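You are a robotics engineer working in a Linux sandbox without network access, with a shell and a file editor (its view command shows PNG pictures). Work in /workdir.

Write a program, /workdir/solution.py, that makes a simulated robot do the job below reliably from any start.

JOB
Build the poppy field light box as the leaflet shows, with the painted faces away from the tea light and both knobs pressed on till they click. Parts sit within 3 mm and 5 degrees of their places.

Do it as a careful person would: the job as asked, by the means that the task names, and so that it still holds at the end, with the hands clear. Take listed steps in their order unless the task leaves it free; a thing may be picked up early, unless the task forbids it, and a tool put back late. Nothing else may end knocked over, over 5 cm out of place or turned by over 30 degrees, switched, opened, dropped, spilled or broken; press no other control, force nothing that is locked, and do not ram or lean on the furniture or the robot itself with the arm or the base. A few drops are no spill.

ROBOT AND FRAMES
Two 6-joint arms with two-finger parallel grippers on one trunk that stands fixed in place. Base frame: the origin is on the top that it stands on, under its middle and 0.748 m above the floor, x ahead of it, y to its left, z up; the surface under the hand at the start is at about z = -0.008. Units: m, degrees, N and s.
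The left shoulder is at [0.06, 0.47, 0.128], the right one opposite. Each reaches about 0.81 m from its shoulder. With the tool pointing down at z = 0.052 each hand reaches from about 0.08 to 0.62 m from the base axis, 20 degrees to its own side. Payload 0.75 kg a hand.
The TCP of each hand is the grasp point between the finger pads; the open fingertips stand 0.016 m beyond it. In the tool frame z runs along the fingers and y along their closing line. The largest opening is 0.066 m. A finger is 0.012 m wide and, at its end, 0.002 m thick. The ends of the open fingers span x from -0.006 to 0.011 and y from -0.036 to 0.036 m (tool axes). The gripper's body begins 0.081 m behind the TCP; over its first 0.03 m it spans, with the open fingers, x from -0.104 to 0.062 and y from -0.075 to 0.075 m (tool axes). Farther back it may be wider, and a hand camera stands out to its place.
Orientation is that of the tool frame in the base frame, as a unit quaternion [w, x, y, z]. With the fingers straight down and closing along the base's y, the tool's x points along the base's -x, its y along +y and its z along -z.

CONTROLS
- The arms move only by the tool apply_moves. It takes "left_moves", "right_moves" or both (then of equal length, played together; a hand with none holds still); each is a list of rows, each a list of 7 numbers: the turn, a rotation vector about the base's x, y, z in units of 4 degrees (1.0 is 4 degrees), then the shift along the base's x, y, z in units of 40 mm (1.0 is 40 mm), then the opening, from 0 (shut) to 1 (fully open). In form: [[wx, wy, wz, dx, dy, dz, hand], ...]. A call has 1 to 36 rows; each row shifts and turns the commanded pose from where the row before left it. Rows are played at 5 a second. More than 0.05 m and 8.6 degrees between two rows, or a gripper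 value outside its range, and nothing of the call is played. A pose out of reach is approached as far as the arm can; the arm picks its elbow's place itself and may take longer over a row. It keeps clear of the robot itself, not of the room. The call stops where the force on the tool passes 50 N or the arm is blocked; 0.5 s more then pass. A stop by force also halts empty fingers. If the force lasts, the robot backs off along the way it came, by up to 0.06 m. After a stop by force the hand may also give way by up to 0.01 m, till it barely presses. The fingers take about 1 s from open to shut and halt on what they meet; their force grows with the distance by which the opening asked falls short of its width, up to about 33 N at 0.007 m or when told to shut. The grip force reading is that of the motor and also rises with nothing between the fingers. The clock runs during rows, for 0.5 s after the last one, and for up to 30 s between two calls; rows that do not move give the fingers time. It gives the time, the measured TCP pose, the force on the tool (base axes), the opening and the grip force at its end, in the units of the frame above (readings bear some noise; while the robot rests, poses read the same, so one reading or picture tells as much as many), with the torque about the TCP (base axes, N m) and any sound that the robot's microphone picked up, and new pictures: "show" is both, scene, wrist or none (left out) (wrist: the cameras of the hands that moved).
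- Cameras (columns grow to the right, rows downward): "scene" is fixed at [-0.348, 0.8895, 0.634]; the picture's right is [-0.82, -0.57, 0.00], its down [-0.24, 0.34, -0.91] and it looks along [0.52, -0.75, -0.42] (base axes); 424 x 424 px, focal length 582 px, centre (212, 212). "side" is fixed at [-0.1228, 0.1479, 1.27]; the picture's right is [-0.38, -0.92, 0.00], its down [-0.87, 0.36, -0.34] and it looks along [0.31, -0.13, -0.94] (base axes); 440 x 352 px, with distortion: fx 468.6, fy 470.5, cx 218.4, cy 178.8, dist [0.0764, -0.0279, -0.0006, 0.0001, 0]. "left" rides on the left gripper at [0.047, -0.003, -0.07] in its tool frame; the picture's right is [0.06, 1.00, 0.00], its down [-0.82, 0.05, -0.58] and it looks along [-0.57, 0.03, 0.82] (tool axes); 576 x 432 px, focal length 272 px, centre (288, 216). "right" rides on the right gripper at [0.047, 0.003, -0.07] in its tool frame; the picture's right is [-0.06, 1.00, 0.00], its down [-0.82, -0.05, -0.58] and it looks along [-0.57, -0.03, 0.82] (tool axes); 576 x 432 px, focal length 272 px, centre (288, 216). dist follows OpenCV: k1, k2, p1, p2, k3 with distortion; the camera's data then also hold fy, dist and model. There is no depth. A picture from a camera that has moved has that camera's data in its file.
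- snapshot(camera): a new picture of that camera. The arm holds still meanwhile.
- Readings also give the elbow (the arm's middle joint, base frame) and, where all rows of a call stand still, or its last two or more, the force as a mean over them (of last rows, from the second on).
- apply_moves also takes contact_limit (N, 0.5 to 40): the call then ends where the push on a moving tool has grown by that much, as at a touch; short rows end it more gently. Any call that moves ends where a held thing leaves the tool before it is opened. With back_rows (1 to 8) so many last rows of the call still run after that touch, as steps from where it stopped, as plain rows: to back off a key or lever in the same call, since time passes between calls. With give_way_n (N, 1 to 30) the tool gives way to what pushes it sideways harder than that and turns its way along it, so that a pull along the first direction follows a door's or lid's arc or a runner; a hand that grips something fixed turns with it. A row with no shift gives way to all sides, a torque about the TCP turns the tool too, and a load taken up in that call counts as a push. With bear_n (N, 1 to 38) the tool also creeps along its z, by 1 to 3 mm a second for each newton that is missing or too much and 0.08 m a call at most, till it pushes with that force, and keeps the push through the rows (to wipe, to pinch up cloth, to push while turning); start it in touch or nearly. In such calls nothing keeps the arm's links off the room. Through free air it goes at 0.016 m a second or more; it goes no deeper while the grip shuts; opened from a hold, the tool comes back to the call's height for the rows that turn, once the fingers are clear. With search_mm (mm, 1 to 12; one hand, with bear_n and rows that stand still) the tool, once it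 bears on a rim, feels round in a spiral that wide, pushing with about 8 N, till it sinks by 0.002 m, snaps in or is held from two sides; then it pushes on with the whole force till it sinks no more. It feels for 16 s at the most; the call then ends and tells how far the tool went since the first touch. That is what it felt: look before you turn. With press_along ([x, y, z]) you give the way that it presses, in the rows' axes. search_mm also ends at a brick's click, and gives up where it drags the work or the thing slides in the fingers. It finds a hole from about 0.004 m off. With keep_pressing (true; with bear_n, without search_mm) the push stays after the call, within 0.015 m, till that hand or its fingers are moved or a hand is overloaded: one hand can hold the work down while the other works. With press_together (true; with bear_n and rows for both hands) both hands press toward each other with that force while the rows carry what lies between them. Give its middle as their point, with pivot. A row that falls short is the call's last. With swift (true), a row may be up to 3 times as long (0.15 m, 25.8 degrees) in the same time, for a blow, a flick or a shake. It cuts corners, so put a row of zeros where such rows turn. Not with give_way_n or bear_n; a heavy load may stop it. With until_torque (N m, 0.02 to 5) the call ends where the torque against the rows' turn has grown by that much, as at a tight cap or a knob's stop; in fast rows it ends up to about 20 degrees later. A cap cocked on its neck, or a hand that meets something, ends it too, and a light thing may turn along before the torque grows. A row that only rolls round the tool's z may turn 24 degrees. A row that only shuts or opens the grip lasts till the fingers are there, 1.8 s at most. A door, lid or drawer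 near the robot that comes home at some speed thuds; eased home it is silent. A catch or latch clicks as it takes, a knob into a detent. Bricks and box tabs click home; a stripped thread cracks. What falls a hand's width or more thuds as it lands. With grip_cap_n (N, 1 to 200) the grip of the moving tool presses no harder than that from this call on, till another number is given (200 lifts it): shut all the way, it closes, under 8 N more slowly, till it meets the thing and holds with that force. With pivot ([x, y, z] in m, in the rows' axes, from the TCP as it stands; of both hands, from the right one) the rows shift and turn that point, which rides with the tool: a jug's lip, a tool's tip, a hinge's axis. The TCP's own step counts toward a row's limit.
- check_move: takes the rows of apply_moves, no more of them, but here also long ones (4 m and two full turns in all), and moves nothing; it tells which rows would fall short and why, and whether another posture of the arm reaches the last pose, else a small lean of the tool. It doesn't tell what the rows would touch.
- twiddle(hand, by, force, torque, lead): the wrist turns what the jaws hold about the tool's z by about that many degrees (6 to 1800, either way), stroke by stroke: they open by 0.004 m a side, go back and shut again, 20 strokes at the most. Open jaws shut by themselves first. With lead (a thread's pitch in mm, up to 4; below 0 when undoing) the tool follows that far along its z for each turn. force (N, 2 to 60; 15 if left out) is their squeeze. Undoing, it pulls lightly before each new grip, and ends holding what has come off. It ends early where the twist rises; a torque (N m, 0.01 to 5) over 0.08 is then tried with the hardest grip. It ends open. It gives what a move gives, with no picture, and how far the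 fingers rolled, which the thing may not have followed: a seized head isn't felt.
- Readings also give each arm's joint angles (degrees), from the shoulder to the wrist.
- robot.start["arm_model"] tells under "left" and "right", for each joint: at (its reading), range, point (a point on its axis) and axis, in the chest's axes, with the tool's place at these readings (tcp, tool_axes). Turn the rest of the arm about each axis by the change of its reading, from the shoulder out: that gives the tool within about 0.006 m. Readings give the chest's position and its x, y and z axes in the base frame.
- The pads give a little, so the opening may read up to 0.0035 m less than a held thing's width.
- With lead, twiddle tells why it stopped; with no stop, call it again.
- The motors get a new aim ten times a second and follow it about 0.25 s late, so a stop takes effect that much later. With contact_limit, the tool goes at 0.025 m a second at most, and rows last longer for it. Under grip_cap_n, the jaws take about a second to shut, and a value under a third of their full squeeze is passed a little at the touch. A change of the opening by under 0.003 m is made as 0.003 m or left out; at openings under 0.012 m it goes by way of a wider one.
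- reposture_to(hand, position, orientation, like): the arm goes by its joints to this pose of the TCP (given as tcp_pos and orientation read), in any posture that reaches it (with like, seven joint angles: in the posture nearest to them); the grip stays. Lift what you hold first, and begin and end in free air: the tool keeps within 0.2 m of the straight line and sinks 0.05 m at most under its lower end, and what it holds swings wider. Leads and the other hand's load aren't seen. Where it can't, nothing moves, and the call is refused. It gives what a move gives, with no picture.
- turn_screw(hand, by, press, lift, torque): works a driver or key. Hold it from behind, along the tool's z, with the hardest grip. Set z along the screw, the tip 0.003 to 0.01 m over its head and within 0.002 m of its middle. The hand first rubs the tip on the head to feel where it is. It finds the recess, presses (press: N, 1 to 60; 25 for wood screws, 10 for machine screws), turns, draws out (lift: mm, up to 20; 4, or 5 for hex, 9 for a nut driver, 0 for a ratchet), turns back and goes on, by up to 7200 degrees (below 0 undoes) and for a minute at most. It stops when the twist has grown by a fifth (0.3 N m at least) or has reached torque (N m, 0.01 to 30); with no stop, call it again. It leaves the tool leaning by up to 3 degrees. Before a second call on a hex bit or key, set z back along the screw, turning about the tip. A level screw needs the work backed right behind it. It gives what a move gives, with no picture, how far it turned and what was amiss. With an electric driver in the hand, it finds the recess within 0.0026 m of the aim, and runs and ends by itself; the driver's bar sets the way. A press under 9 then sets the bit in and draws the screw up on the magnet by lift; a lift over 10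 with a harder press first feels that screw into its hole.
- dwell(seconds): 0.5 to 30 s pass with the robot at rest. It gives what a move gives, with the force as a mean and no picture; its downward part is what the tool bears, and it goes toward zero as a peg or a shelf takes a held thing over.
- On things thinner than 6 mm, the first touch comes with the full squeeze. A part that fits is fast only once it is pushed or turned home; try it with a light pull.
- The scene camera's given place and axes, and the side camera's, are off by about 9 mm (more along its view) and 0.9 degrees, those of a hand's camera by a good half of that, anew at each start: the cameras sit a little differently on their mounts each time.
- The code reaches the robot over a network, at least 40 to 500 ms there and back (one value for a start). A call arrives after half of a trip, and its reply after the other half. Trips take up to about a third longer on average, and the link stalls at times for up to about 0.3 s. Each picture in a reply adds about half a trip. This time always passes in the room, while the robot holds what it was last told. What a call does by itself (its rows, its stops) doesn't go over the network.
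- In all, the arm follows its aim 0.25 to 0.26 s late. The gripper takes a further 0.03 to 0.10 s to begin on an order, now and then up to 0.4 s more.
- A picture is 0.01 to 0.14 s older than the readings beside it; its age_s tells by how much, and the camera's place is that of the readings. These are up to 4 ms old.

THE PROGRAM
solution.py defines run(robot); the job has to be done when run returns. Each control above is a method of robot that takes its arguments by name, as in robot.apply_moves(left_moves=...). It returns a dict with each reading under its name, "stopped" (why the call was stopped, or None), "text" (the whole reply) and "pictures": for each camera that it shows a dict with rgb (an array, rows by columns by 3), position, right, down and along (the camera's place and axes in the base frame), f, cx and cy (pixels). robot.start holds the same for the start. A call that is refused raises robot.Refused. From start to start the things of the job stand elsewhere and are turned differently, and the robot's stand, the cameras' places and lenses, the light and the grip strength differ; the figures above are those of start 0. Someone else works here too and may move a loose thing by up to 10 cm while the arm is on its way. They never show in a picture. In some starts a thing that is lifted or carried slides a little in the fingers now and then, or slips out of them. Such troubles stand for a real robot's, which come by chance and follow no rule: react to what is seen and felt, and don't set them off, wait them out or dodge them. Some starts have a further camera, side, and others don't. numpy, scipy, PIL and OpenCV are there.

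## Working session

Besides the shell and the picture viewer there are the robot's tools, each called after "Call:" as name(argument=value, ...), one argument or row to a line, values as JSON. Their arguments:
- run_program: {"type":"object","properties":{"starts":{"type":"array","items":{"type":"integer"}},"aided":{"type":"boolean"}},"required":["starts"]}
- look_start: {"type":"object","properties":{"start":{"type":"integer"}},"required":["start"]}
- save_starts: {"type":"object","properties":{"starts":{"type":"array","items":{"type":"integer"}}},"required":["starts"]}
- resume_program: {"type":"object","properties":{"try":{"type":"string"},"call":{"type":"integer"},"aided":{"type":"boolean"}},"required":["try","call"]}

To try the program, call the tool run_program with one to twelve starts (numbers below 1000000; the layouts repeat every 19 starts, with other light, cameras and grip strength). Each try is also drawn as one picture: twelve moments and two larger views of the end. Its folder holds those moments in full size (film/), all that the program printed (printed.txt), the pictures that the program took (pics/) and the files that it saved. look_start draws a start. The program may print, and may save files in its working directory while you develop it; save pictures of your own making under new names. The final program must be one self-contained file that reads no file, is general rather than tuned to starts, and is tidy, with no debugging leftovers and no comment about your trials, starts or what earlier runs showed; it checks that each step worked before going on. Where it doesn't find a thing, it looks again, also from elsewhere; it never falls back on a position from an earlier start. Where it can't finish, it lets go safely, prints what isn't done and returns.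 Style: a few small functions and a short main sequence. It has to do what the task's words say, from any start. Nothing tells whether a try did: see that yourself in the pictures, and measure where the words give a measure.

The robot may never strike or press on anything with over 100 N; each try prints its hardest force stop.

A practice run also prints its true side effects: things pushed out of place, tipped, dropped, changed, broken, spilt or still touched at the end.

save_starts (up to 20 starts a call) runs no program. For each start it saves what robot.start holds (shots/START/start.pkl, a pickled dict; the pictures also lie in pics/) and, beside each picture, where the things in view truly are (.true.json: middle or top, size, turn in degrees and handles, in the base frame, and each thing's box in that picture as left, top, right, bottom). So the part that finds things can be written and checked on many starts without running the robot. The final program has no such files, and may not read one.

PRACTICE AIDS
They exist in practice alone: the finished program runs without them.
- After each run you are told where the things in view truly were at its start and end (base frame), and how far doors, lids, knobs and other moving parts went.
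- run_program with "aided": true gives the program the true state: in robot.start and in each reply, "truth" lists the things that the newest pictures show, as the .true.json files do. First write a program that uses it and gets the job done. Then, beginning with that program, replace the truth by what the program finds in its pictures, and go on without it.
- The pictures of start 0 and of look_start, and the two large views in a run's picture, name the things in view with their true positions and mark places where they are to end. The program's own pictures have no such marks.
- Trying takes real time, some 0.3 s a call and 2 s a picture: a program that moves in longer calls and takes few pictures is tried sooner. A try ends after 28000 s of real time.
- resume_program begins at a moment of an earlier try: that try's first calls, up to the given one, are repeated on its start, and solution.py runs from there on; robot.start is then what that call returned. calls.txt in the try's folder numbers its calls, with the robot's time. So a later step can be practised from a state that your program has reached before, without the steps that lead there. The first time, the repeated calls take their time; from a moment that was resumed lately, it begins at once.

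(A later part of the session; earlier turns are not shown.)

```bash
cd /workdir && echo '{}' > dev/cfg.json; for d in runs/048_*; do echo == $d; grep -h "SLIP\|TROUBLE\|^STEP" $d/dev.txt | sed 's/TROUBLE [0-9]*//; s/^STEP \([0-9]\).*/S\1/' | grep -v injected | cut -c1-70 | uniq -c | sed 's/^ *//; s/  */ /g' | tr '\n' ';'; echo; done
```

```text
== runs/048_start219449
1 S0;1 S1;1 S2;1 S3;1 SLIP c154 yellow panel in base [ -1. -24. 33.];1 S4;1 S5;1 SLIP c237 green panel in base [-33. 222. 70.];1 S6;1 SLIP c285 side wall in base [-79. -23. 150.];1 S7;1 SLIP c308 side wall in base [ 77. -21. 138.];3 the side wall has moved;1 the side wall is not seen in its place;10 the side wall has moved;1 the side wall is not fitted (the side wall has moved), nor are the ;
== runs/048_start305409
1 S0;1 S1;1 S2;1 S3;1 S4;1 SLIP c167 red panel in base [ -2. -45. 28.];1 S5;1 SLIP c199 green panel in base [ -63. -226. 142.];1 S6;1 SLIP c241 side wall in base [ 80. -26. 153.];1 S7;1 SLIP c299 side wall in base [-79. -25. 136.];
== runs/048_start370947
1 S0;1 S1;1 S2;1 S3;1 S4;1 SLIP c169 red panel in base [ -9. -42. 158.];5 the red panel does not go in;1 the red panel has moved;6 the red panel was not found;1 the red panel is not fitted (the red panel was not found), nor are ;
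== runs/048_start525355
1 S0;1 S1;1 the left arm stopped: stopped in row 6 (left hand): the held thing ;1 S2;1 the left arm stopped: stopped in row 5 (left hand): the held thing ;1 S3;1 SLIP c161 yellow panel in base [ -5. -25. 159.];1 S4;1 S5;1 the left arm stopped: out of reach;1 S6;1 SLIP c316 side wall in base [-149. -58. 22.];1 S7;1 SLIP c394 side wall in base [-80. -25. 134.];1 the base has moved;
== runs/048_start876857
1 S0;1 S1;1 SLIP c88 blue panel in base [-2. 16. 66.];1 S2;1 SLIP c146 purple panel in base [-1. -5. 31.];1 S3;1 SLIP c182 yellow panel in base [ 2. -24. 133.];1 S4;1 SLIP c231 red panel in base [-97. 113. 171.];2 the red panel does not go in;1 the base has moved;1 the red panel does not go in;1 the base has moved;2 the red panel does not go in;1 the base has moved;1 the red panel does not go in;1 the base has moved;1 the red panel does not go in;1 the red panel is not fitted (the red panel does not go in), nor are;
== runs/048_start901949
1 S0;1 S1;1 SLIP c97 blue panel in base [ 2. 16. 17.];1 S2;1 S3;1 S4;1 S5;1 S6;1 SLIP c269 side wall in base [ -4. -139. 63.];1 S7;1 SLIP c331 side wall in base [ 81. -25. 101.];
```

```bash
cd /workdir; grep "SLIP\|TROUBLE\|^STEP\|MOVED\|PLAN\|  !\|RETRY\|squeeze" runs/048_start525355/dev.txt | sed -n '1,200p' | cut -c1-150 | awk '!/MOVED/ || /grooved|cut-out|side wall/' | head -70
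```

```text
STEP 0 c45 tea light
PLAN c45 tea light right tilt 0/0 base [ 0. 54.  9.]
 squeeze c50 0 -> 36.2 F 6.6
 squeeze c67 45 -> 45.1 F 0.1
STEP 1 c72 blue panel
PLAN c72 blue panel left tilt 10/10 base [ 0. 15.  8.]
 squeeze c78 0 -> 2.9 F 31.4
   ! 80 ['stopped in row 6 (left hand): the held thing left the tool; the commanded pose is now the measured one']
  TROUBLE 80 the left arm stopped: stopped in row 6 (left hand): the held thing left the tool; the commanded pose is now the measured one
 squeeze c81 0 -> 0.0 F 25.9
PLAN c83 blue panel left tilt 10/10 base [ 0. 15.  8.]
 squeeze c89 0 -> 3.2 F 32.3
  MOVED c95 cut-out board [4. 0. 0.] at [285. 227.   3.] yaw -90.0 tilt 0
 squeeze c110 11 -> 10.9 F 0.0
STEP 2 c114 purple panel
PLAN c114 purple panel left tilt 10/10 base [ 0. -5.  8.]
 squeeze c122 0 -> 2.9 F 32.1
   ! 131 ['stopped in row 5 (left hand): the held thing left the tool; the commanded pose is now the measured one']
  TROUBLE 131 the left arm stopped: stopped in row 5 (left hand): the held thing left the tool; the commanded pose is now the measured one
 squeeze c132 0 -> 0.0 F 25.1
STEP 3 c140 yellow panel
PLAN c140 yellow panel left tilt 10/10 base [  0. -25.   8.]
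 squeeze c151 0 -> 2.9 F 32.1
SLIP c161 yellow panel in base [ -5. -25. 159.]
   ! 162 ['heard: thud']
  TROUBLE 163 injected slip
 squeeze c164 0 -> 0.0 F 25.5
PLAN c173 yellow panel left tilt 14/10 base [  0. -25.   8.]
 squeeze c181 0 -> 2.9 F 32.1
 squeeze c211 11 -> 10.9 F 0.1
STEP 4 c215 red panel
PLAN c215 red panel left tilt 20/20 base [  0. -45.   8.]
 squeeze c223 0 -> 2.9 F 32.5
 RETRY
  MOVED c264 grooved base [0. 2. 0.] at [315.   9.  57.] yaw 88.0 tilt 0
 squeeze c265 11 -> 10.9 F 0.1
STEP 5 c269 green panel
PLAN c269 green panel left tilt 20/20 base [  0. -65.   8.]
 squeeze c276 0 -> 2.9 F 32.4
   ! 283 ['left hand out of reach, approached as far as the arm can: row 1 (row 1: the arm is stretched; short by 0.021 m and 2.0 degrees)']
  TROUBLE 283 the left arm stopped: out of reach
 squeeze c284 0 -> 2.9 F 32.0
PLAN c284 green panel left tilt 21/20 base [  0. -65.   8.]
 squeeze c303 11 -> 10.9 F 0.2
STEP 6 c307 side wall
PLAN c307 side wall right tilt 0/0 table [160. -30.   0.]
 squeeze c314 0 -> 13.1 F 32.2
SLIP c316 side wall in base [-149.  -58.   22.]
  TROUBLE 318 injected slip
 squeeze c319 0 -> 0.0 F 24.1
PLAN c322 side wall right tilt 2/0 table [160. -30.   0.]
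 squeeze c328 0 -> 13.1 F 31.7
 squeeze c339 21 -> 21.1 F 0.1
PLAN c342 side wall left tilt 0/0 base [ 80. -25.  20.]
  MOVED c345 side wall [-213.  113.   -6.] at [154. -30.  39.] yaw -45.0 tilt 0
 squeeze c348 0 -> 13.1 F 31.9
 squeeze c374 21 -> 21.1 F 0.1
  MOVED c377 grooved base [-1. -3.  0.] at [314.   6.  57.] yaw 88.0 tilt 0
  MOVED c377 side wall [187. 116.  20.] at [341.  86.  59.] yaw 89.0 tilt 0
STEP 7 c378 side wall
PLAN c378 side wall right tilt 10/10 base [-80. -25.  20.]
 squeeze c384 0 -> 13.1 F 32.1
SLIP c394 side wall in base [-80. -25. 134.]
  TROUBLE 396 injected slip
 squeeze c397 0 -> 0.0 F 24.0
  MOVED c402 side wall [-29.  67.  14.] at [338. -76.  59.] yaw -91.0 tilt 0
PLAN c402 side wall left tilt 31/30 base [-80. -25.  20.]
 squeeze c412 0 -> 13.1 F 32.4
  MOVED c417 grooved base [-2. 94.  0.] at [312. 100.  57.] yaw 94.0 tilt 0
  MOVED c417 cut-out board [-12.  53.   0.] at [273. 280.   3.] yaw -86.0 tilt 0
```

```bash
cd /workdir && sed -n '/^SLIP c182/,/^STEP 4/p' runs/048_start876857/dev.txt | grep "yellow\|MOVED\|PLAN\|TROUB\|squeeze" | cut -c1-140 | head -16; echo; sed -n '/^SLIP c169/,$p' runs/048_start370947/dev.txt | grep "red\|MOVED\|PLAN\|TROUB\|squeeze" | cut -c1-140 | head -14; echo;  sed -n '/^SLIP c308/,$p' runs/048_start219449/dev.txt | grep "wall\|MOVED\|PLAN\|TROUB\|squeeze" | cut -c1-140 | head -12
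```

```text
SLIP c182 yellow panel in base [  2. -24. 133.]
  TROUBLE 184 injected slip
 squeeze c185 0 -> 0.0 F 25.5
  MOVED c188 yellow wheat p [ -79. -296.  -34.] at [208. -37.  12.] yaw -14.0 tilt 90
  ev138 c188 r G16 ok  yellow panel [ -0.6 -14.5  18.3] yaw 0.1 tilt 5.9 match 0.94 on base n [82] S0 0.1s
  ev141 c190 l+r  ok  yellow panel [ -0.8 -14.3  20.5] yaw 0.2 tilt 6.0 match 0.95 on base n [0, 105] S0 0.0s
 OFFSET c190 yellow panel aside 10.9 above 13.3
  ev144 c195 l  ok  yellow panel [  1.2 -15.5   9.5] yaw 0.1 tilt 5.9 match 0.75 on base n [95] S0 0.1s
 OFFSET c195 yellow panel aside 9.8 above 1.8
PLAN c195 yellow panel left tilt 6/0 base [  0. -25.   8.]
  ev147 c198 l  ok  yellow panel [  0.7 -15.1   9.1] yaw 0.3 tilt 5.8 match 0.82 on base n [58] S0 0.0s
 squeeze c201 0 -> 2.6 F 33.0
  MOVED c206 purple hill pa [ -5. -17. 151.] at [218.  20. 199.] yaw -12.0 tilt 4
  ev150 c206 r  ok  yellow panel [ 0.6  5.3 98.4] yaw -179.9 tilt 176.7 match 0.95 on left tool n [105] S0 0.0s
  MOVED c209 purple hill pa [   1.   -2. -130.] at [219.  18.  69.] yaw -13.0 tilt 3
  ev153 c210 r+l  ok  yellow panel [ 0.2  5.3 98.7] yaw -180.0 tilt 176.8 match 0.89 on left tool n [109, 54] S0 0.1s

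SLIP c169 red panel in base [ -9. -42. 158.]
  TROUBLE 171 injected slip
 squeeze c172 0 -> 0.0 F 17.3
  MOVED c175 red poppy pane [ -74. -200.  -13.] at [74. 40. 40.] yaw -90.0 tilt 61
  MOVED c175 yellow wheat p [2. 0. 0.] at [135.  40.  55.] yaw -90.0 tilt 0
  ev126 c175 r G16 ok  red panel [  5.  -27.1  13.4] yaw -0.1 tilt 1.1 match 0.88 on base n [83] S0 0.3s
  ev129 c177 l+r  ok  red panel [  5.9 -27.   13.9] yaw -0.2 tilt 2.0 match 0.90 on base n [0, 84] S0 0.0s
 OFFSET c177 red panel aside 19.2 above 8.2
  ev131 c180 l  ok  red panel [ -0.1 -25.8   8.5] yaw 0.2 tilt 0.5 match 0.92 on base n [63] S0 0.0s
 OFFSET c180 red panel aside 19.5 above 0.8
PLAN c180 red panel left tilt 1/0 base [  0. -45.   8.]
  ev134 c182 l  ok  red panel [ -0.3 -25.2   8.7] yaw -0.0 tilt 0.2 match 0.97 on base n [57] S0 0.0s
 squeeze c185 0 -> 2.9 F 22.2
  MOVED c190 yellow wheat p [-20.   1. 144.] at [115.  41. 199.] yaw -90.0 tilt 0

SLIP c308 side wall in base [ 77. -21. 138.]
  TROUBLE 310 injected slip
 squeeze c311 0 -> 0.0 F 25.2
  MOVED c314 blue sky panel [ 0. -4.  0.] at [293.  15.  54.] yaw -3.0 tilt 4
  MOVED c314 side wall [180. 302. -57.] at [391. 286.   3.] yaw -11.0 tilt 90
  MOVED c314 light box leaf [11. -3.  0.] at [525.  25. 129.] yaw -89.0 tilt 0
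  MOVED c314 cut-out board [-3.  2.  0.] at [235. 232.   5.] yaw -96.0 tilt 0
  ev167 c314 r G52 BAD side wall [371.6 -23.3 137.7] yaw -93.3 tilt 0.7 match 0.00 on table n [166] S0 2.4s
  ev172 c316 r G52 ok  side wall [315.8 175.3  -3. ] yaw 84.0 tilt 4.4 match 0.70 on table n [92] S0 2.8s
  ev173 c316 r  ok  side wall [316.  157.7  26.5] yaw 84.3 tilt 6.7 match 0.73 on table n [112] S0 0.0s
PLAN c316 side wall left tilt 36/30 base [ 80. -25.  20.]
  ev174 c319 l  BAD side wall [316.  157.7  26.5] yaw 84.3 tilt 6.7 match 0.27 on table n [85] S0 0.1s
```

```bash
cd /workdir && sed -n '/^SLIP c394/,$p' runs/048_start525355/dev.txt | grep "wall\|PLAN\|TROUB\|squeeze\|travel" | cut -c1-140 | head -24; sed -n '/^STEP 5/,/^STEP 6/p' runs/048_start525355/dev.txt | grep "PLAN\|TROUB\|squeeze\|travel\|lower\|measure" | cut -c1-140 | head -14
```

```text
SLIP c394 side wall in base [-80. -25. 134.]
  TROUBLE 396 injected slip
 squeeze c397 0 -> 0.0 F 24.0
  travel c399 left [25. -6. 86. -0. 99.  0.] err [ 0.1 -0.5  0.7 -0.3 -0.6  0.3]
  travel c401 right [ 26.  -9. 104.  19.  79. -72.] err [ 0.8 -0.4  0.6 -1.6 -0.5  1.1]
  MOVED c402 side wall [-29.  67.  14.] at [338. -76.  59.] yaw -91.0 tilt 0
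  ev200 c402 r G52 ok  side wall [344.7 -78.9  17.9] yaw -1.0 tilt 4.1 match 0.89 on table n [115] S0 2.8s
  ev201 c402 r  ok  side wall [344.9 -79.5  18.6] yaw -1.3 tilt 3.9 match 0.88 on table n [115] S0 0.0s
PLAN c402 side wall left tilt 31/30 base [-80. -25.  20.]
  travel c403 right [ 25.  -5.  85.  -0. 100.  -0.] err [-0.3  0.3  0.  -0.2  0.1 -0.5]
  travel c405 left [  77.   43.   45.  -33.   82. -106.] err [-0.1  0.1 -0.4  0.3 -0.1 -0.3]
  ev202 c406 l  ok  side wall [344.1 -77.2  19.6] yaw -0.7 tilt 0.8 match 0.82 on table n [114] S0 0.1s
 squeeze c412 0 -> 13.1 F 32.4
  travel c415 left [  68.   13.   76.  -32.   80. -116.] err [ 0.3  0.8 -0.3  0.1  0.2  0.4]
  travel c416 right [ 43.  44.  39.  42.  91. -85.] err [ 0.2  0.3 -1.4 -0.8  0.5  1. ]
  TROUBLE 417 the base has moved
 squeeze c418 0 -> 13.1 F 32.8
  travel c421 left [ 25.  -5.  85.  -0. 100.   0.] err [ 0.3  0.4 -0.  -0.2  0.4  0. ]
  travel c423 right [40. 36. 54. 50. 79. 96.] err [-0.4 -0.6  1.2  1.  -0.8 -1. ]
  travel c426 right [ 56.  33.  44.  13.  92. -44.] err [ 0.3  0.5 -1.6 -0.8  1.3  0.1]
PLAN c427 side wall left tilt 4/30 base [-80. -25.  20.]
  travel c428 right [ 25.  -5.  85.   0. 100.  -0.] err [-0.2  0.1  0.4  0.2  0.1 -0.1]
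  travel c430 left [  71.   29.   50.  -33.   93. -112.] err [ 0.   0.  -0.1  0.1 -0.4 -0. ]
  travel c432 right [  31.   49.   46.   55.   99. -109.] err [ 0.3  0.2 -1.5 -0.7 -0.4  1.2]
PLAN c269 green panel left tilt 20/20 base [  0. -65.   8.]
  travel c270 right [25. -5. 86.  0. 99. -0.] err [-0.2 -0.5  1.2  0.3 -0.7 -0.5]
  travel c271 left [ 53.  15.  88. -17.  95. 140.] err [ 0.  -0.2 -0.2 -0.   0.7 -0.8]
 squeeze c276 0 -> 2.9 F 32.4
  travel c280 left [ 52.  49.  13.   9. 107. -39.] err [  0.2  10.9 -20.7   0.4  12.2   2.1]
  travel c281 right [  31.   28.   80.   46.   71. -101.] err [ 0.3 -0.1 -0.5 -0.9 -0.2  0.5]
 measure c282 in base [ -5.7 -63.4 140.1] in tool [29.  -0.1 96.7]
  TROUBLE 283 the left arm stopped: out of reach
 squeeze c284 0 -> 2.9 F 32.0
PLAN c284 green panel left tilt 21/20 base [  0. -65.   8.]
  travel c286 left [ 53.  40.  31.   6.  97. -40.] err [ 0.  -0.1 -0.4 -0.1  0.1  0.3]
  travel c288 right [ 61.  -1. 117. -21.  28.  25.] err [-0.7 -0.4  0.9  1.8 -0.2 -2.1]
 measure c289 in base [ -0.3 -65.  134. ] in tool [29.4 -0.2 98.4]
 lower c289 z133.0 err [-0.3 -0.   1. ] [-0.2  0.4  0.4]
```

```bash
cd /workdir; ls; ls dev src; cat dev/cfg.json; wc -l src/*
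```

```text
dev
pics
runs
shots
solution.py
src
src_v1
src_v10
src_v2
src_v3
src_v4
src_v5
src_v6
src_v7
src_v8
src_v9
src_v9a
start0
dev:
Vbase.pkl
Vknob.pkl
Vtray.pkl
__pycache__
an1.py
an10.py
an11.py
an2.py
an20.py
an21.py
an22.py
an3.py
an4.py
an5.py
an6.py
an7.py
an8.py
an9.py
ba.py
ba_base.py
ba_base2.py
ba_knob.py
ba_parts.py
ba_rack.py
brief.py
brief.sh
bs1.py
build.sh
cfg.json
cfg2.json
chk26.py
colours.pkl
crop.py
dbg.py
elb.py
ev.py
exp1.py
final_v10.py
final_v8.py
final_v9.py
fresh.py
ident.py
jd.py
jdata.py
joints.py
kin.py
kn.py
kn2.py
kn3.py
kn4.py
kp.py
lean.py
lib0.py
m.png
m1.png
m2.png
m2.py
mkstate.py
mon.sh
mont.py
mstat.py
o1.txt
o2.txt
off34.py
off34b.py
ped.py
presses.py
prog.py
replay.py
respot.py
respot2.py
sim.py
simlean.py
simmove.py
simreach.py
sol_probe.py
sol_wrap.py
state113.pkl
state142.pkl
state403.pkl
state524.pkl
state60.pkl
stiff.py
sub.py
survey.py
survey.txt
t1.py
t10.py
t11.py
t12.py
t13.py
t2.py
t3.py
t4.py
t5.py
t6.py
t7.py
t8.py
t9.py
views_007_start0.pkl
views_007_start5.pkl
views_008_start0.pkl
views_008_start4.pkl
views_008_start7.pkl
whomoved.py
wrap.py

src:
a_geom.py
b_scene.py
c_arm.py
d_vision.py
e_motion.py
f_survey.py
g_job.py
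h_handle.py
z_main.py
{}
  232 src/a_geom.py
   96 src/b_scene.py
  199 src/c_arm.py
  243 src/d_vision.py
  168 src/e_motion.py
  209 src/f_survey.py
  144 src/g_job.py
  335 src/h_handle.py
   58 src/z_main.py
 1684 total
```

```bash
cd /workdir; cat src/h_handle.py src/z_main.py
```

```text
# ---------------------------------------------------------------- handling

def search(kit, body):
    """Finds a thing that is not where it was last seen: near that place, or else anywhere on the table."""
    last = (body if body.parent else kit.tray).middle()[:2]
    for centre, size in (last, 110), (last, 220), ((280, -220), 220), ((260, 0), 220), ((280, 220), 220):
        arm = kit.left if centre[1] > 60 else kit.right
        arm = arm.other() if arm.load else arm
        park(arm.other())
        if find(kit, arm, [body], centre, size, 3):
            return
    raise Trouble(f'the {body.name} was not found')


def confirm(kit, panel):
    """Views a leaning panel from several sides, since a neighbour's edges can pass for its own."""
    park(kit.right)
    for _ in range(3):
        view = look(kit.left, panel.middle(), lambda view: information(view, [panel]), elevations=(25, 55))
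        panel.loosen(spread(0.5, 0.5))
        if not locate(panel, [view], need=0.72):
            panel.known = False
            raise Trouble(f'the {panel.name} was not found')


def refit(kit, body, views, spreads):
    """Fits a body that may have moved a little or more; a wider spread is taken only if it matches better."""
    saved, fits = kit.save(), {}
    for doubt, covariance in zip((0, 0.05, 0.2), spreads):
        if max(fits, default=0) + doubt < 0.95:
            body.loosen(covariance)
            if locate(body, views):
                fits[body.match - doubt] = kit.save()
            kit.restore(saved)
    kit.restore(fits[max(fits)] if fits else saved)
    return bool(fits)


def check(kit, body, views):
    """Updates the pose of the base or of a board. If it has been moved, the step is given up."""
    shown = sum(len(view.edges_of(body)) for view in views) >= 40
    if shown and not refit(kit, body, views, [resting(body, 0.25, 0.4), resting(body, 2.5, 4)]):
        body.known = False
        spot(kit, body, views[0], body.middle()[:2], 110)
        raise Trouble(f'the {body.name} has moved')


def pick(kit, arm, part):
    """Takes a close look at the part, grips it and lifts it."""
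    how, kit.worker = HANDLING[part.shape], arm
    park(arm.other())
    travel(arm, arm.solve(righting(part)[0] @ kit.grasp @ BACK), min(66, how.width + SLACK + 10))
    view = snap(arm)
    if part.parent.shape:
        check(kit, part.parent, [view])
    part.loosen(resting(part, 4, 1.5) if part in kit.loose() else spread((2, 1, 1), 1))
    if not locate(part, [view]):
        part.known = False
        spot(kit, part, view, part.middle()[:2], 0)
        raise Trouble(f'the {part.name} has moved')
    tool, *stroke = righting(part) @ kit.grasp
    glide(arm, tool @ shift(z=-22), grip=how.width + SLACK)
    settle(arm, tool @ shift(z=-22), how.pinch[None, :3, 3], 1.8, 2)
    glide(arm, tool, 7)
    settle(arm, tool, how.pinch[None, :3, 3], 1.2, 3, (0.9, 0.9, 1.1 if part.shape is KNOB else 0.5))
    for tool in stroke:
        glide(arm, tool, 3, free=False)
    arm.squeeze(0, grip_cap_n=how.force)
    if not max(0.8, how.width - 4.5) < arm.opening < how.width + 2.5:
        part.known, part.fumbled = False, True
        let_go(arm, part)
        raise Trouble(f'the {part.name} was missed')
    part.local = inv(part.parent.pose()) @ righting(part)[-1]
    part.remember(part.parent, part.local)
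    hold(kit, arm, part)
    glide(arm, shift(z=16) @ arm.tool.pose(), 4, free=False)
    rise(arm, CRUISE - part.pose()[2, 3])


def let_go(arm, part):
    arm.load = None
    arm.squeeze(min(66, max(HANDLING[part.shape].width, arm.opening) + 7))
    glide(arm, arm.tool.pose() @ shift(z=-25), 6)
    rise(arm, 30)


def hold(kit, arm, part):
    """Hangs the part on the tool. The pads set it square to them, but not where it sits between them."""
    how, arm.load, part.fumbled = HANDLING[part.shape], part, False
    slid = twist_of(inv(how.pinch) @ part.pose_in(arm.tool) @ kit.grasp @ how.pinch) * np.r_[how.turns == 1, 1, 0, 1]
    held = how.pinch @ pose_of(slid) @ inv(kit.grasp @ how.pinch)
    part.hang(arm.tool, held, spread(np.maximum(2 * how.turns, (1, 2, 0.6)), (1.5, 0.6, 1.5), inv(held) @ how.pinch))


def sliding(part, degrees, mm):
    """The uncertainty of a held part: the pads leave it free to shift and turn between them."""
    how = HANDLING[part.shape]
    turns = 0.08 + degrees * np.maximum(how.turns, (degrees / 12, 0, 0))
    return spread(turns, (mm, 0.05, mm), inv(part.local) @ how.pinch)


def watch(kit, arm, part, place, heights):
    """Brings the other hand's camera to where it best sees the held part on its way down to the place."""
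    postures = arm.solve(np.array(down(*heights)) @ place @ inv(part.local))
    here, saved = arm.q, kit.save()
    part.loosen(sliding(part, 3, 3))
    kit.target.loosen(resting(kit.target, 1, 2))

    def merit(view):
        total = 0
        for arm.q in postures[[0, -1]]:
            total += information(view, [part, kit.target]) / 2
        arm.q = here
        return total

    arm.claims = list(postures)
    try:
        look(arm.other(), place[:3, 3] + (0, 0, heights[-1] / 2 + 15), merit, (170, 300), (8, 50), shoot=False)
    finally:
        arm.claims = []
        kit.restore(saved)


def measure(kit, arm, part, own=False):
    """Updates the poses of the held part and of its target, from the other hand's picture and maybe its own."""
    views = [snap(arm.other())]
    if own or len(views[0].edges_of(part)) < 15:
        views.append(snap(arm))
    check(kit, kit.target, views)
    if not refit(kit, part, views, [sliding(part, 0.7, 0.4), sliding(part, 2.5, 2), sliding(part, 10, 6)]):
        raise Trouble(f'the {part.name} is not seen in the hand')


def offset(part, place):
    """How far the part's foot is from the place, at the most: sideways and upwards."""
    how, pose = HANDLING[part.shape], part.pose()
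    spin = heading(inv(place) @ pose)
    pose = pose @ turn(Z, -spin if how.round else -180 * round(spin / 180) * how.symmetric)
    foot = part.shape.skin[part.shape.skin[:, 2] == 0]
    misses = carry(pose, foot) - carry(place, foot)
    return norm(misses[:, :2], axis=1).max(), misses[:, 2].max()


def align(arm, part, place, tolerance):
    """Brings the held part to a place in free air."""
    tool, reach = place @ inv(part.local), part.shape.skin[:, 0].max() * (not HANDLING[part.shape].round)
    if norm((tool - arm.tool.pose())[:3, 3]) > 8:
        glide(arm, tool, 8)
    settle(arm, tool, carry(part.local, np.array([(-reach, 0, 0), (reach, 0, 0)])), tolerance)


def lower(arm, part, place):
    """Eases the held part to a place where it may touch, making up for what it falls short. False if it catches."""
    extra = np.zeros(3)
    for _ in range(3):
        glide(arm, shift(*extra) @ place @ inv(part.local), 3.5, free=False)
        miss = (place - part.pose())[:3, 3]
        if miss[2] > -1.8 and norm(miss[:2]) < 2.2:
            break
        extra = extra + miss.clip(-1.2, 1.2) * (1, 1, 0.7)
    return miss[2] > -2.6 and norm(miss[:2]) < 2.8


def enter(kit, arm, part, parent, way):
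    """Leads the held part along its way, given in the parent's frame. False as soon as it catches."""
    align(arm, part, shift(z=2) @ parent.pose() @ way[0][0], 3)
    measure(kit, arm, part, own=True)
    align(arm, part, parent.pose() @ way[0][0], 0.75 if parent.shape else 2)
    for stage in way[1:]:
        places = parent.pose() @ stage
        if len(stage) > 2 and part.shape is WALL:
            for place in places:
                align(arm, part, place, 1.2)
        elif not all(lower(arm, part, place) for place in places) or part in kit.clicked:
            return part in kit.clicked
        measure(kit, arm, part)
        aside, above = offset(part, parent.pose() @ stage[-1])
        if aside > 2.5 or above > 4:
            return part in kit.clicked
    return True


def fit(kit, arm, part, parent, seat):
    """Lowers the held part into its seat, or onto a free spot, and lets go."""
    kit.target = parent if parent.shape else kit.base
    if parent in (kit.base, kit.rack):
        way = [[seat @ pose for pose in stage] for stage in HANDLING[part.shape].way]
    else:
        way = [[shift(z=z) @ seat] for z in (14, 0.3)]
    place, hover, drop = parent.pose() @ seat, way[0][0][2, 3] - seat[2, 3], way[-1][-1][2, 3] - seat[2, 3]
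    heights = np.linspace(hover + 4, max(hover + 16, CRUISE - place[2, 3]), 12)
    postures = arm.solve(np.array(down(*heights)) @ place @ inv(part.local))
    free = clearance(arm, np.nan_to_num(postures), arm.opening, alone=True) > 0
    top = (free & np.isfinite(strain(postures))).cumsum().argmax()
    part.remember(parent, seat)
    travel(arm, postures[top])
    watch(kit, arm, part, place, np.linspace(drop, heights[top], 6))
    measure(kit, arm, part)
    align(arm, part, shift(z=heights[top]) @ parent.pose() @ seat, 4)
    for _ in range(3):
        if enter(kit, arm, part, parent, way):
            break
        glide(arm, shift(z=hover + 3 - (part.pose()[2, 3] - place[2, 3])) @ arm.tool.pose(), 6, free=False)
        hold(kit, arm, part)
    else:
        raise Trouble(f'the {part.name} does not go in')
    part.hang(parent, seat, spread((2, 1, 1), (0.7, 0.7, 3)))
    if part in kit.loose():
        lay(kit, part)
    let_go(arm, part)


def touch(kit, part, pose):
    """Sets shut fingers where they would hold the part if it had this pose on the base. Returns their arm."""
    how = HANDLING[part.shape]
    costs = np.array([holds(arm, part, shift(z=8) @ kit.base.pose() @ pose, 30, -how.width) for arm in kit.arms])
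    if not np.isfinite(costs.min()):
        raise Trouble(f'no way to reach the {part.name}')
    hand, side, way = np.unravel_index(costs.argmin(), costs.shape)
    arm = kit.worker = kit.arms[hand]
    park(arm.other())
    travel(arm, arm.solve(shift(z=38) @ kit.base.pose() @ pose @ how.grasps[side, way]), 50)
    view = snap(arm)
    check(kit, kit.base, [view])
    locate(part, [view])
    tool = kit.base.pose() @ pose @ how.grasps[side, way]
    arm.squeeze(0)
    glide(arm, shift(z=8) @ tool, 8)
    settle(arm, shift(z=8) @ tool, how.pinch[None, :3, 3], 0.8)
    glide(arm, tool, 3, free=False)
    return arm


def press(kit, knob):
    """Pushes on the knob with shut fingertips, harder and harder till it clicks or they slide, and eases off."""
    arm = touch(kit, knob, shift(z=14) @ knob.local)
    start, height = arm.q, arm.tool.pose()[2, 3]
    for force in 12, 20, 28, 35, 42:
        if knob not in kit.clicked and arm.tool.pose()[2, 3] > height - 9:
            arm.push(start, knob.middle(), force)
    arm.push(arm.q, knob.middle(), 0)


def straighten(kit):
    """Strokes upright the panels that have come to lean in their grooves."""
    seats = {panel: panel.places['seat'][1] for panel in kit.panels}
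    for arm in kit.arms * 5:
        try:
            get_clear(kit, kit.worker)
            park(arm.other())
            for panel, seat in seats.items():
                panel.hang(kit.base, seat, spread((2.2, 0.1, 0.2), (0.5, 0.3, 0.3)))
            top = (kit.base.pose() @ (0, ROD_Y, WALL_TOP, 1))[:3]
            view = look(arm, top, lambda view: information(view, [kit.base, *seats]), (130, 220), (45, 88))
            check(kit, kit.base, [view])
            found = [panel for panel in seats if locate(panel, [view])]
            leans = {(inv(seats[panel]) @ panel.local @ (0, 0, 100, 1))[1]: panel for panel in found}
            lean = max(leans, key=abs, default=0)
            if 3.5 < abs(lean) < 10:
                seat, side = seats[leans[lean]], np.sign(lean)
                arm = touch(kit, leans[lean], seat @ shift(0, lean + 6 * side, 12.5))
                stroke = kit.base.pose()[:3, 1] * (-lean - 0.5 * side)
                glide(arm, shift(*stroke) @ arm.tool.pose(), 1.5, free=False)
            elif len(found) == len(seats) and abs(lean) < 10:
                return
        except Trouble:
            continue
    print('Not sure that all panels stand upright.')


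def seated(kit, part, seat):
    """Whether a part that has been let go is in its seat. In doubt, it is viewed from other sides."""
    views, seen = [snap(arm) for arm in kit.arms], 0
    for arm in [None] + kit.arms * 2:
        if arm:
            park(arm.other())
            views = [look(arm, part.middle(), lambda view: information(view, [part, kit.base]), (160, 280), (8, 70))]
        check(kit, kit.base, views)
        part.loosen(spread(1, 0.7))
        if sum(len(view.edges_of(part)) for view in views) > 25 and locate(part, views):
            seen += 1
            if max(offset(part, kit.base.pose() @ seat)) < (4 if HANDLING[part.shape].round else 2.3):
                return True
            if seen > 1:
                return False
    part.known = False
    raise Trouble(f'the {part.name} is not seen in its place')


def get_clear(kit, arm):
    """Notices a part that has slipped out of the hand, and raises the hand."""
    part = arm.load
    if part:
        arm.squeeze(0)
        if arm.opening < HANDLING[part.shape].width * 0.3:
            part.hang(kit.table, part.pose_in(kit.table), spread(1, 1))
            arm.load, part.known, part.fumbled = None, False, True
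        else:
            hold(kit, arm, part)
    rise(arm, CRUISE - (arm.load or arm.tool).pose()[2, 3])


def move(kit, part, seat):
    """Takes the part to its seat, or to a free spot."""
    if part.fumbled and part.shape is PANEL and part.local[2, 2] < 0.991:
        confirm(kit, part)
    arm, parent, place = plan(kit, part, seat)
    if not arm.load:
        pick(kit, arm, part)
    fit(kit, arm, part, parent, place)


def install(kit, part, seat):
    """Works on a part till it is seen in its seat and, if it is a knob, has clicked.

    After every third setback, a part that is still in the hand is put down to be gripped anew.
    """
    kit.part, why, setbacks = part, 'it does not sit right', 0
    for _ in range(15):
        try:
            get_clear(kit, kit.worker)
            for body in kit.base, kit.tray, kit.rack, part:
                if not body.known:
                    search(kit, body)
            if part.parent is not kit.base or not (seated(kit, part, seat) or part in kit.clicked):
                move(kit, part, None if kit.worker.load and setbacks % 3 == 0 else seat)
            elif part.shape is KNOB and part not in kit.clicked:
                press(kit, part)
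            else:
                return
        except SETBACKS as trouble:
            why, setbacks = trouble, setbacks + 1
    raise Trouble(f'the {part.name} is not fitted ({why}), nor are the parts after it')


RECESS = shift(0, 54, 9)


def steps(kit):
    """The parts and their seats on the base, in the leaflet's order."""
    yield kit.light, RECESS
    for k, panel in enumerate(kit.panels):
        yield panel, shift(0, ROD_Y + 40 - 20 * k, DECK - 12)
    sides = sorted((-ROD_X, ROD_X), key=lambda x: -(kit.base.pose() @ (x, ROD_Y, 0, 1))[1])
    for wall, x in zip(sorted(kit.walls, key=lambda wall: -wall.pose()[1, 3]), sides):
        yield wall, shift(x, ROD_Y, DECK) @ turn(Z, 90)
    yield kit.roof, shift(0, ROD_Y, WALL_TOP)
    for knob, x in zip(kit.knobs, sides):
        yield knob, shift(x, ROD_Y, ROOF_TOP)


def put_back(kit, arm, part):
    """Sets the held part down, unseen, where it came from."""
    (parent, local), part.local = part.places['home'], inv(kit.grasp)
    travel(arm, arm.solve(shift(z=30) @ parent.pose() @ local @ kit.grasp))
    align(arm, part, shift(z=15) @ parent.pose() @ local, 1)
    lower(arm, part, parent.pose() @ local)
    part.hang(parent, local, spread(1, 1))
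    let_go(arm, part)


def withdraw(kit):
    """Puts down what is still held and takes both hands clear."""
    for attempt in range(4):
        try:
            get_clear(kit, kit.worker)
            if kit.worker.load and attempt < 2:
                move(kit, kit.worker.load, None)
            elif kit.worker.load:
                put_back(kit, kit.worker, kit.worker.load)
            for arm in kit.arms:
                park(arm)
            return
        except SETBACKS as trouble:
            print('While clearing the hands:', trouble)


def run(robot):
    kit = Kit(robot)
    try:
        survey(kit)
        for part, seat in steps(kit):
            if part is kit.roof:
                straighten(kit)
            install(kit, part, seat)
        kit.light.loosen(spread(6, 2))  # nothing holds it down, so it may have been jolted
        install(kit, kit.light, RECESS)
        print('The light box is built.')
    except SETBACKS as trouble:
        print('Not done:', trouble)
    withdraw(kit)
```

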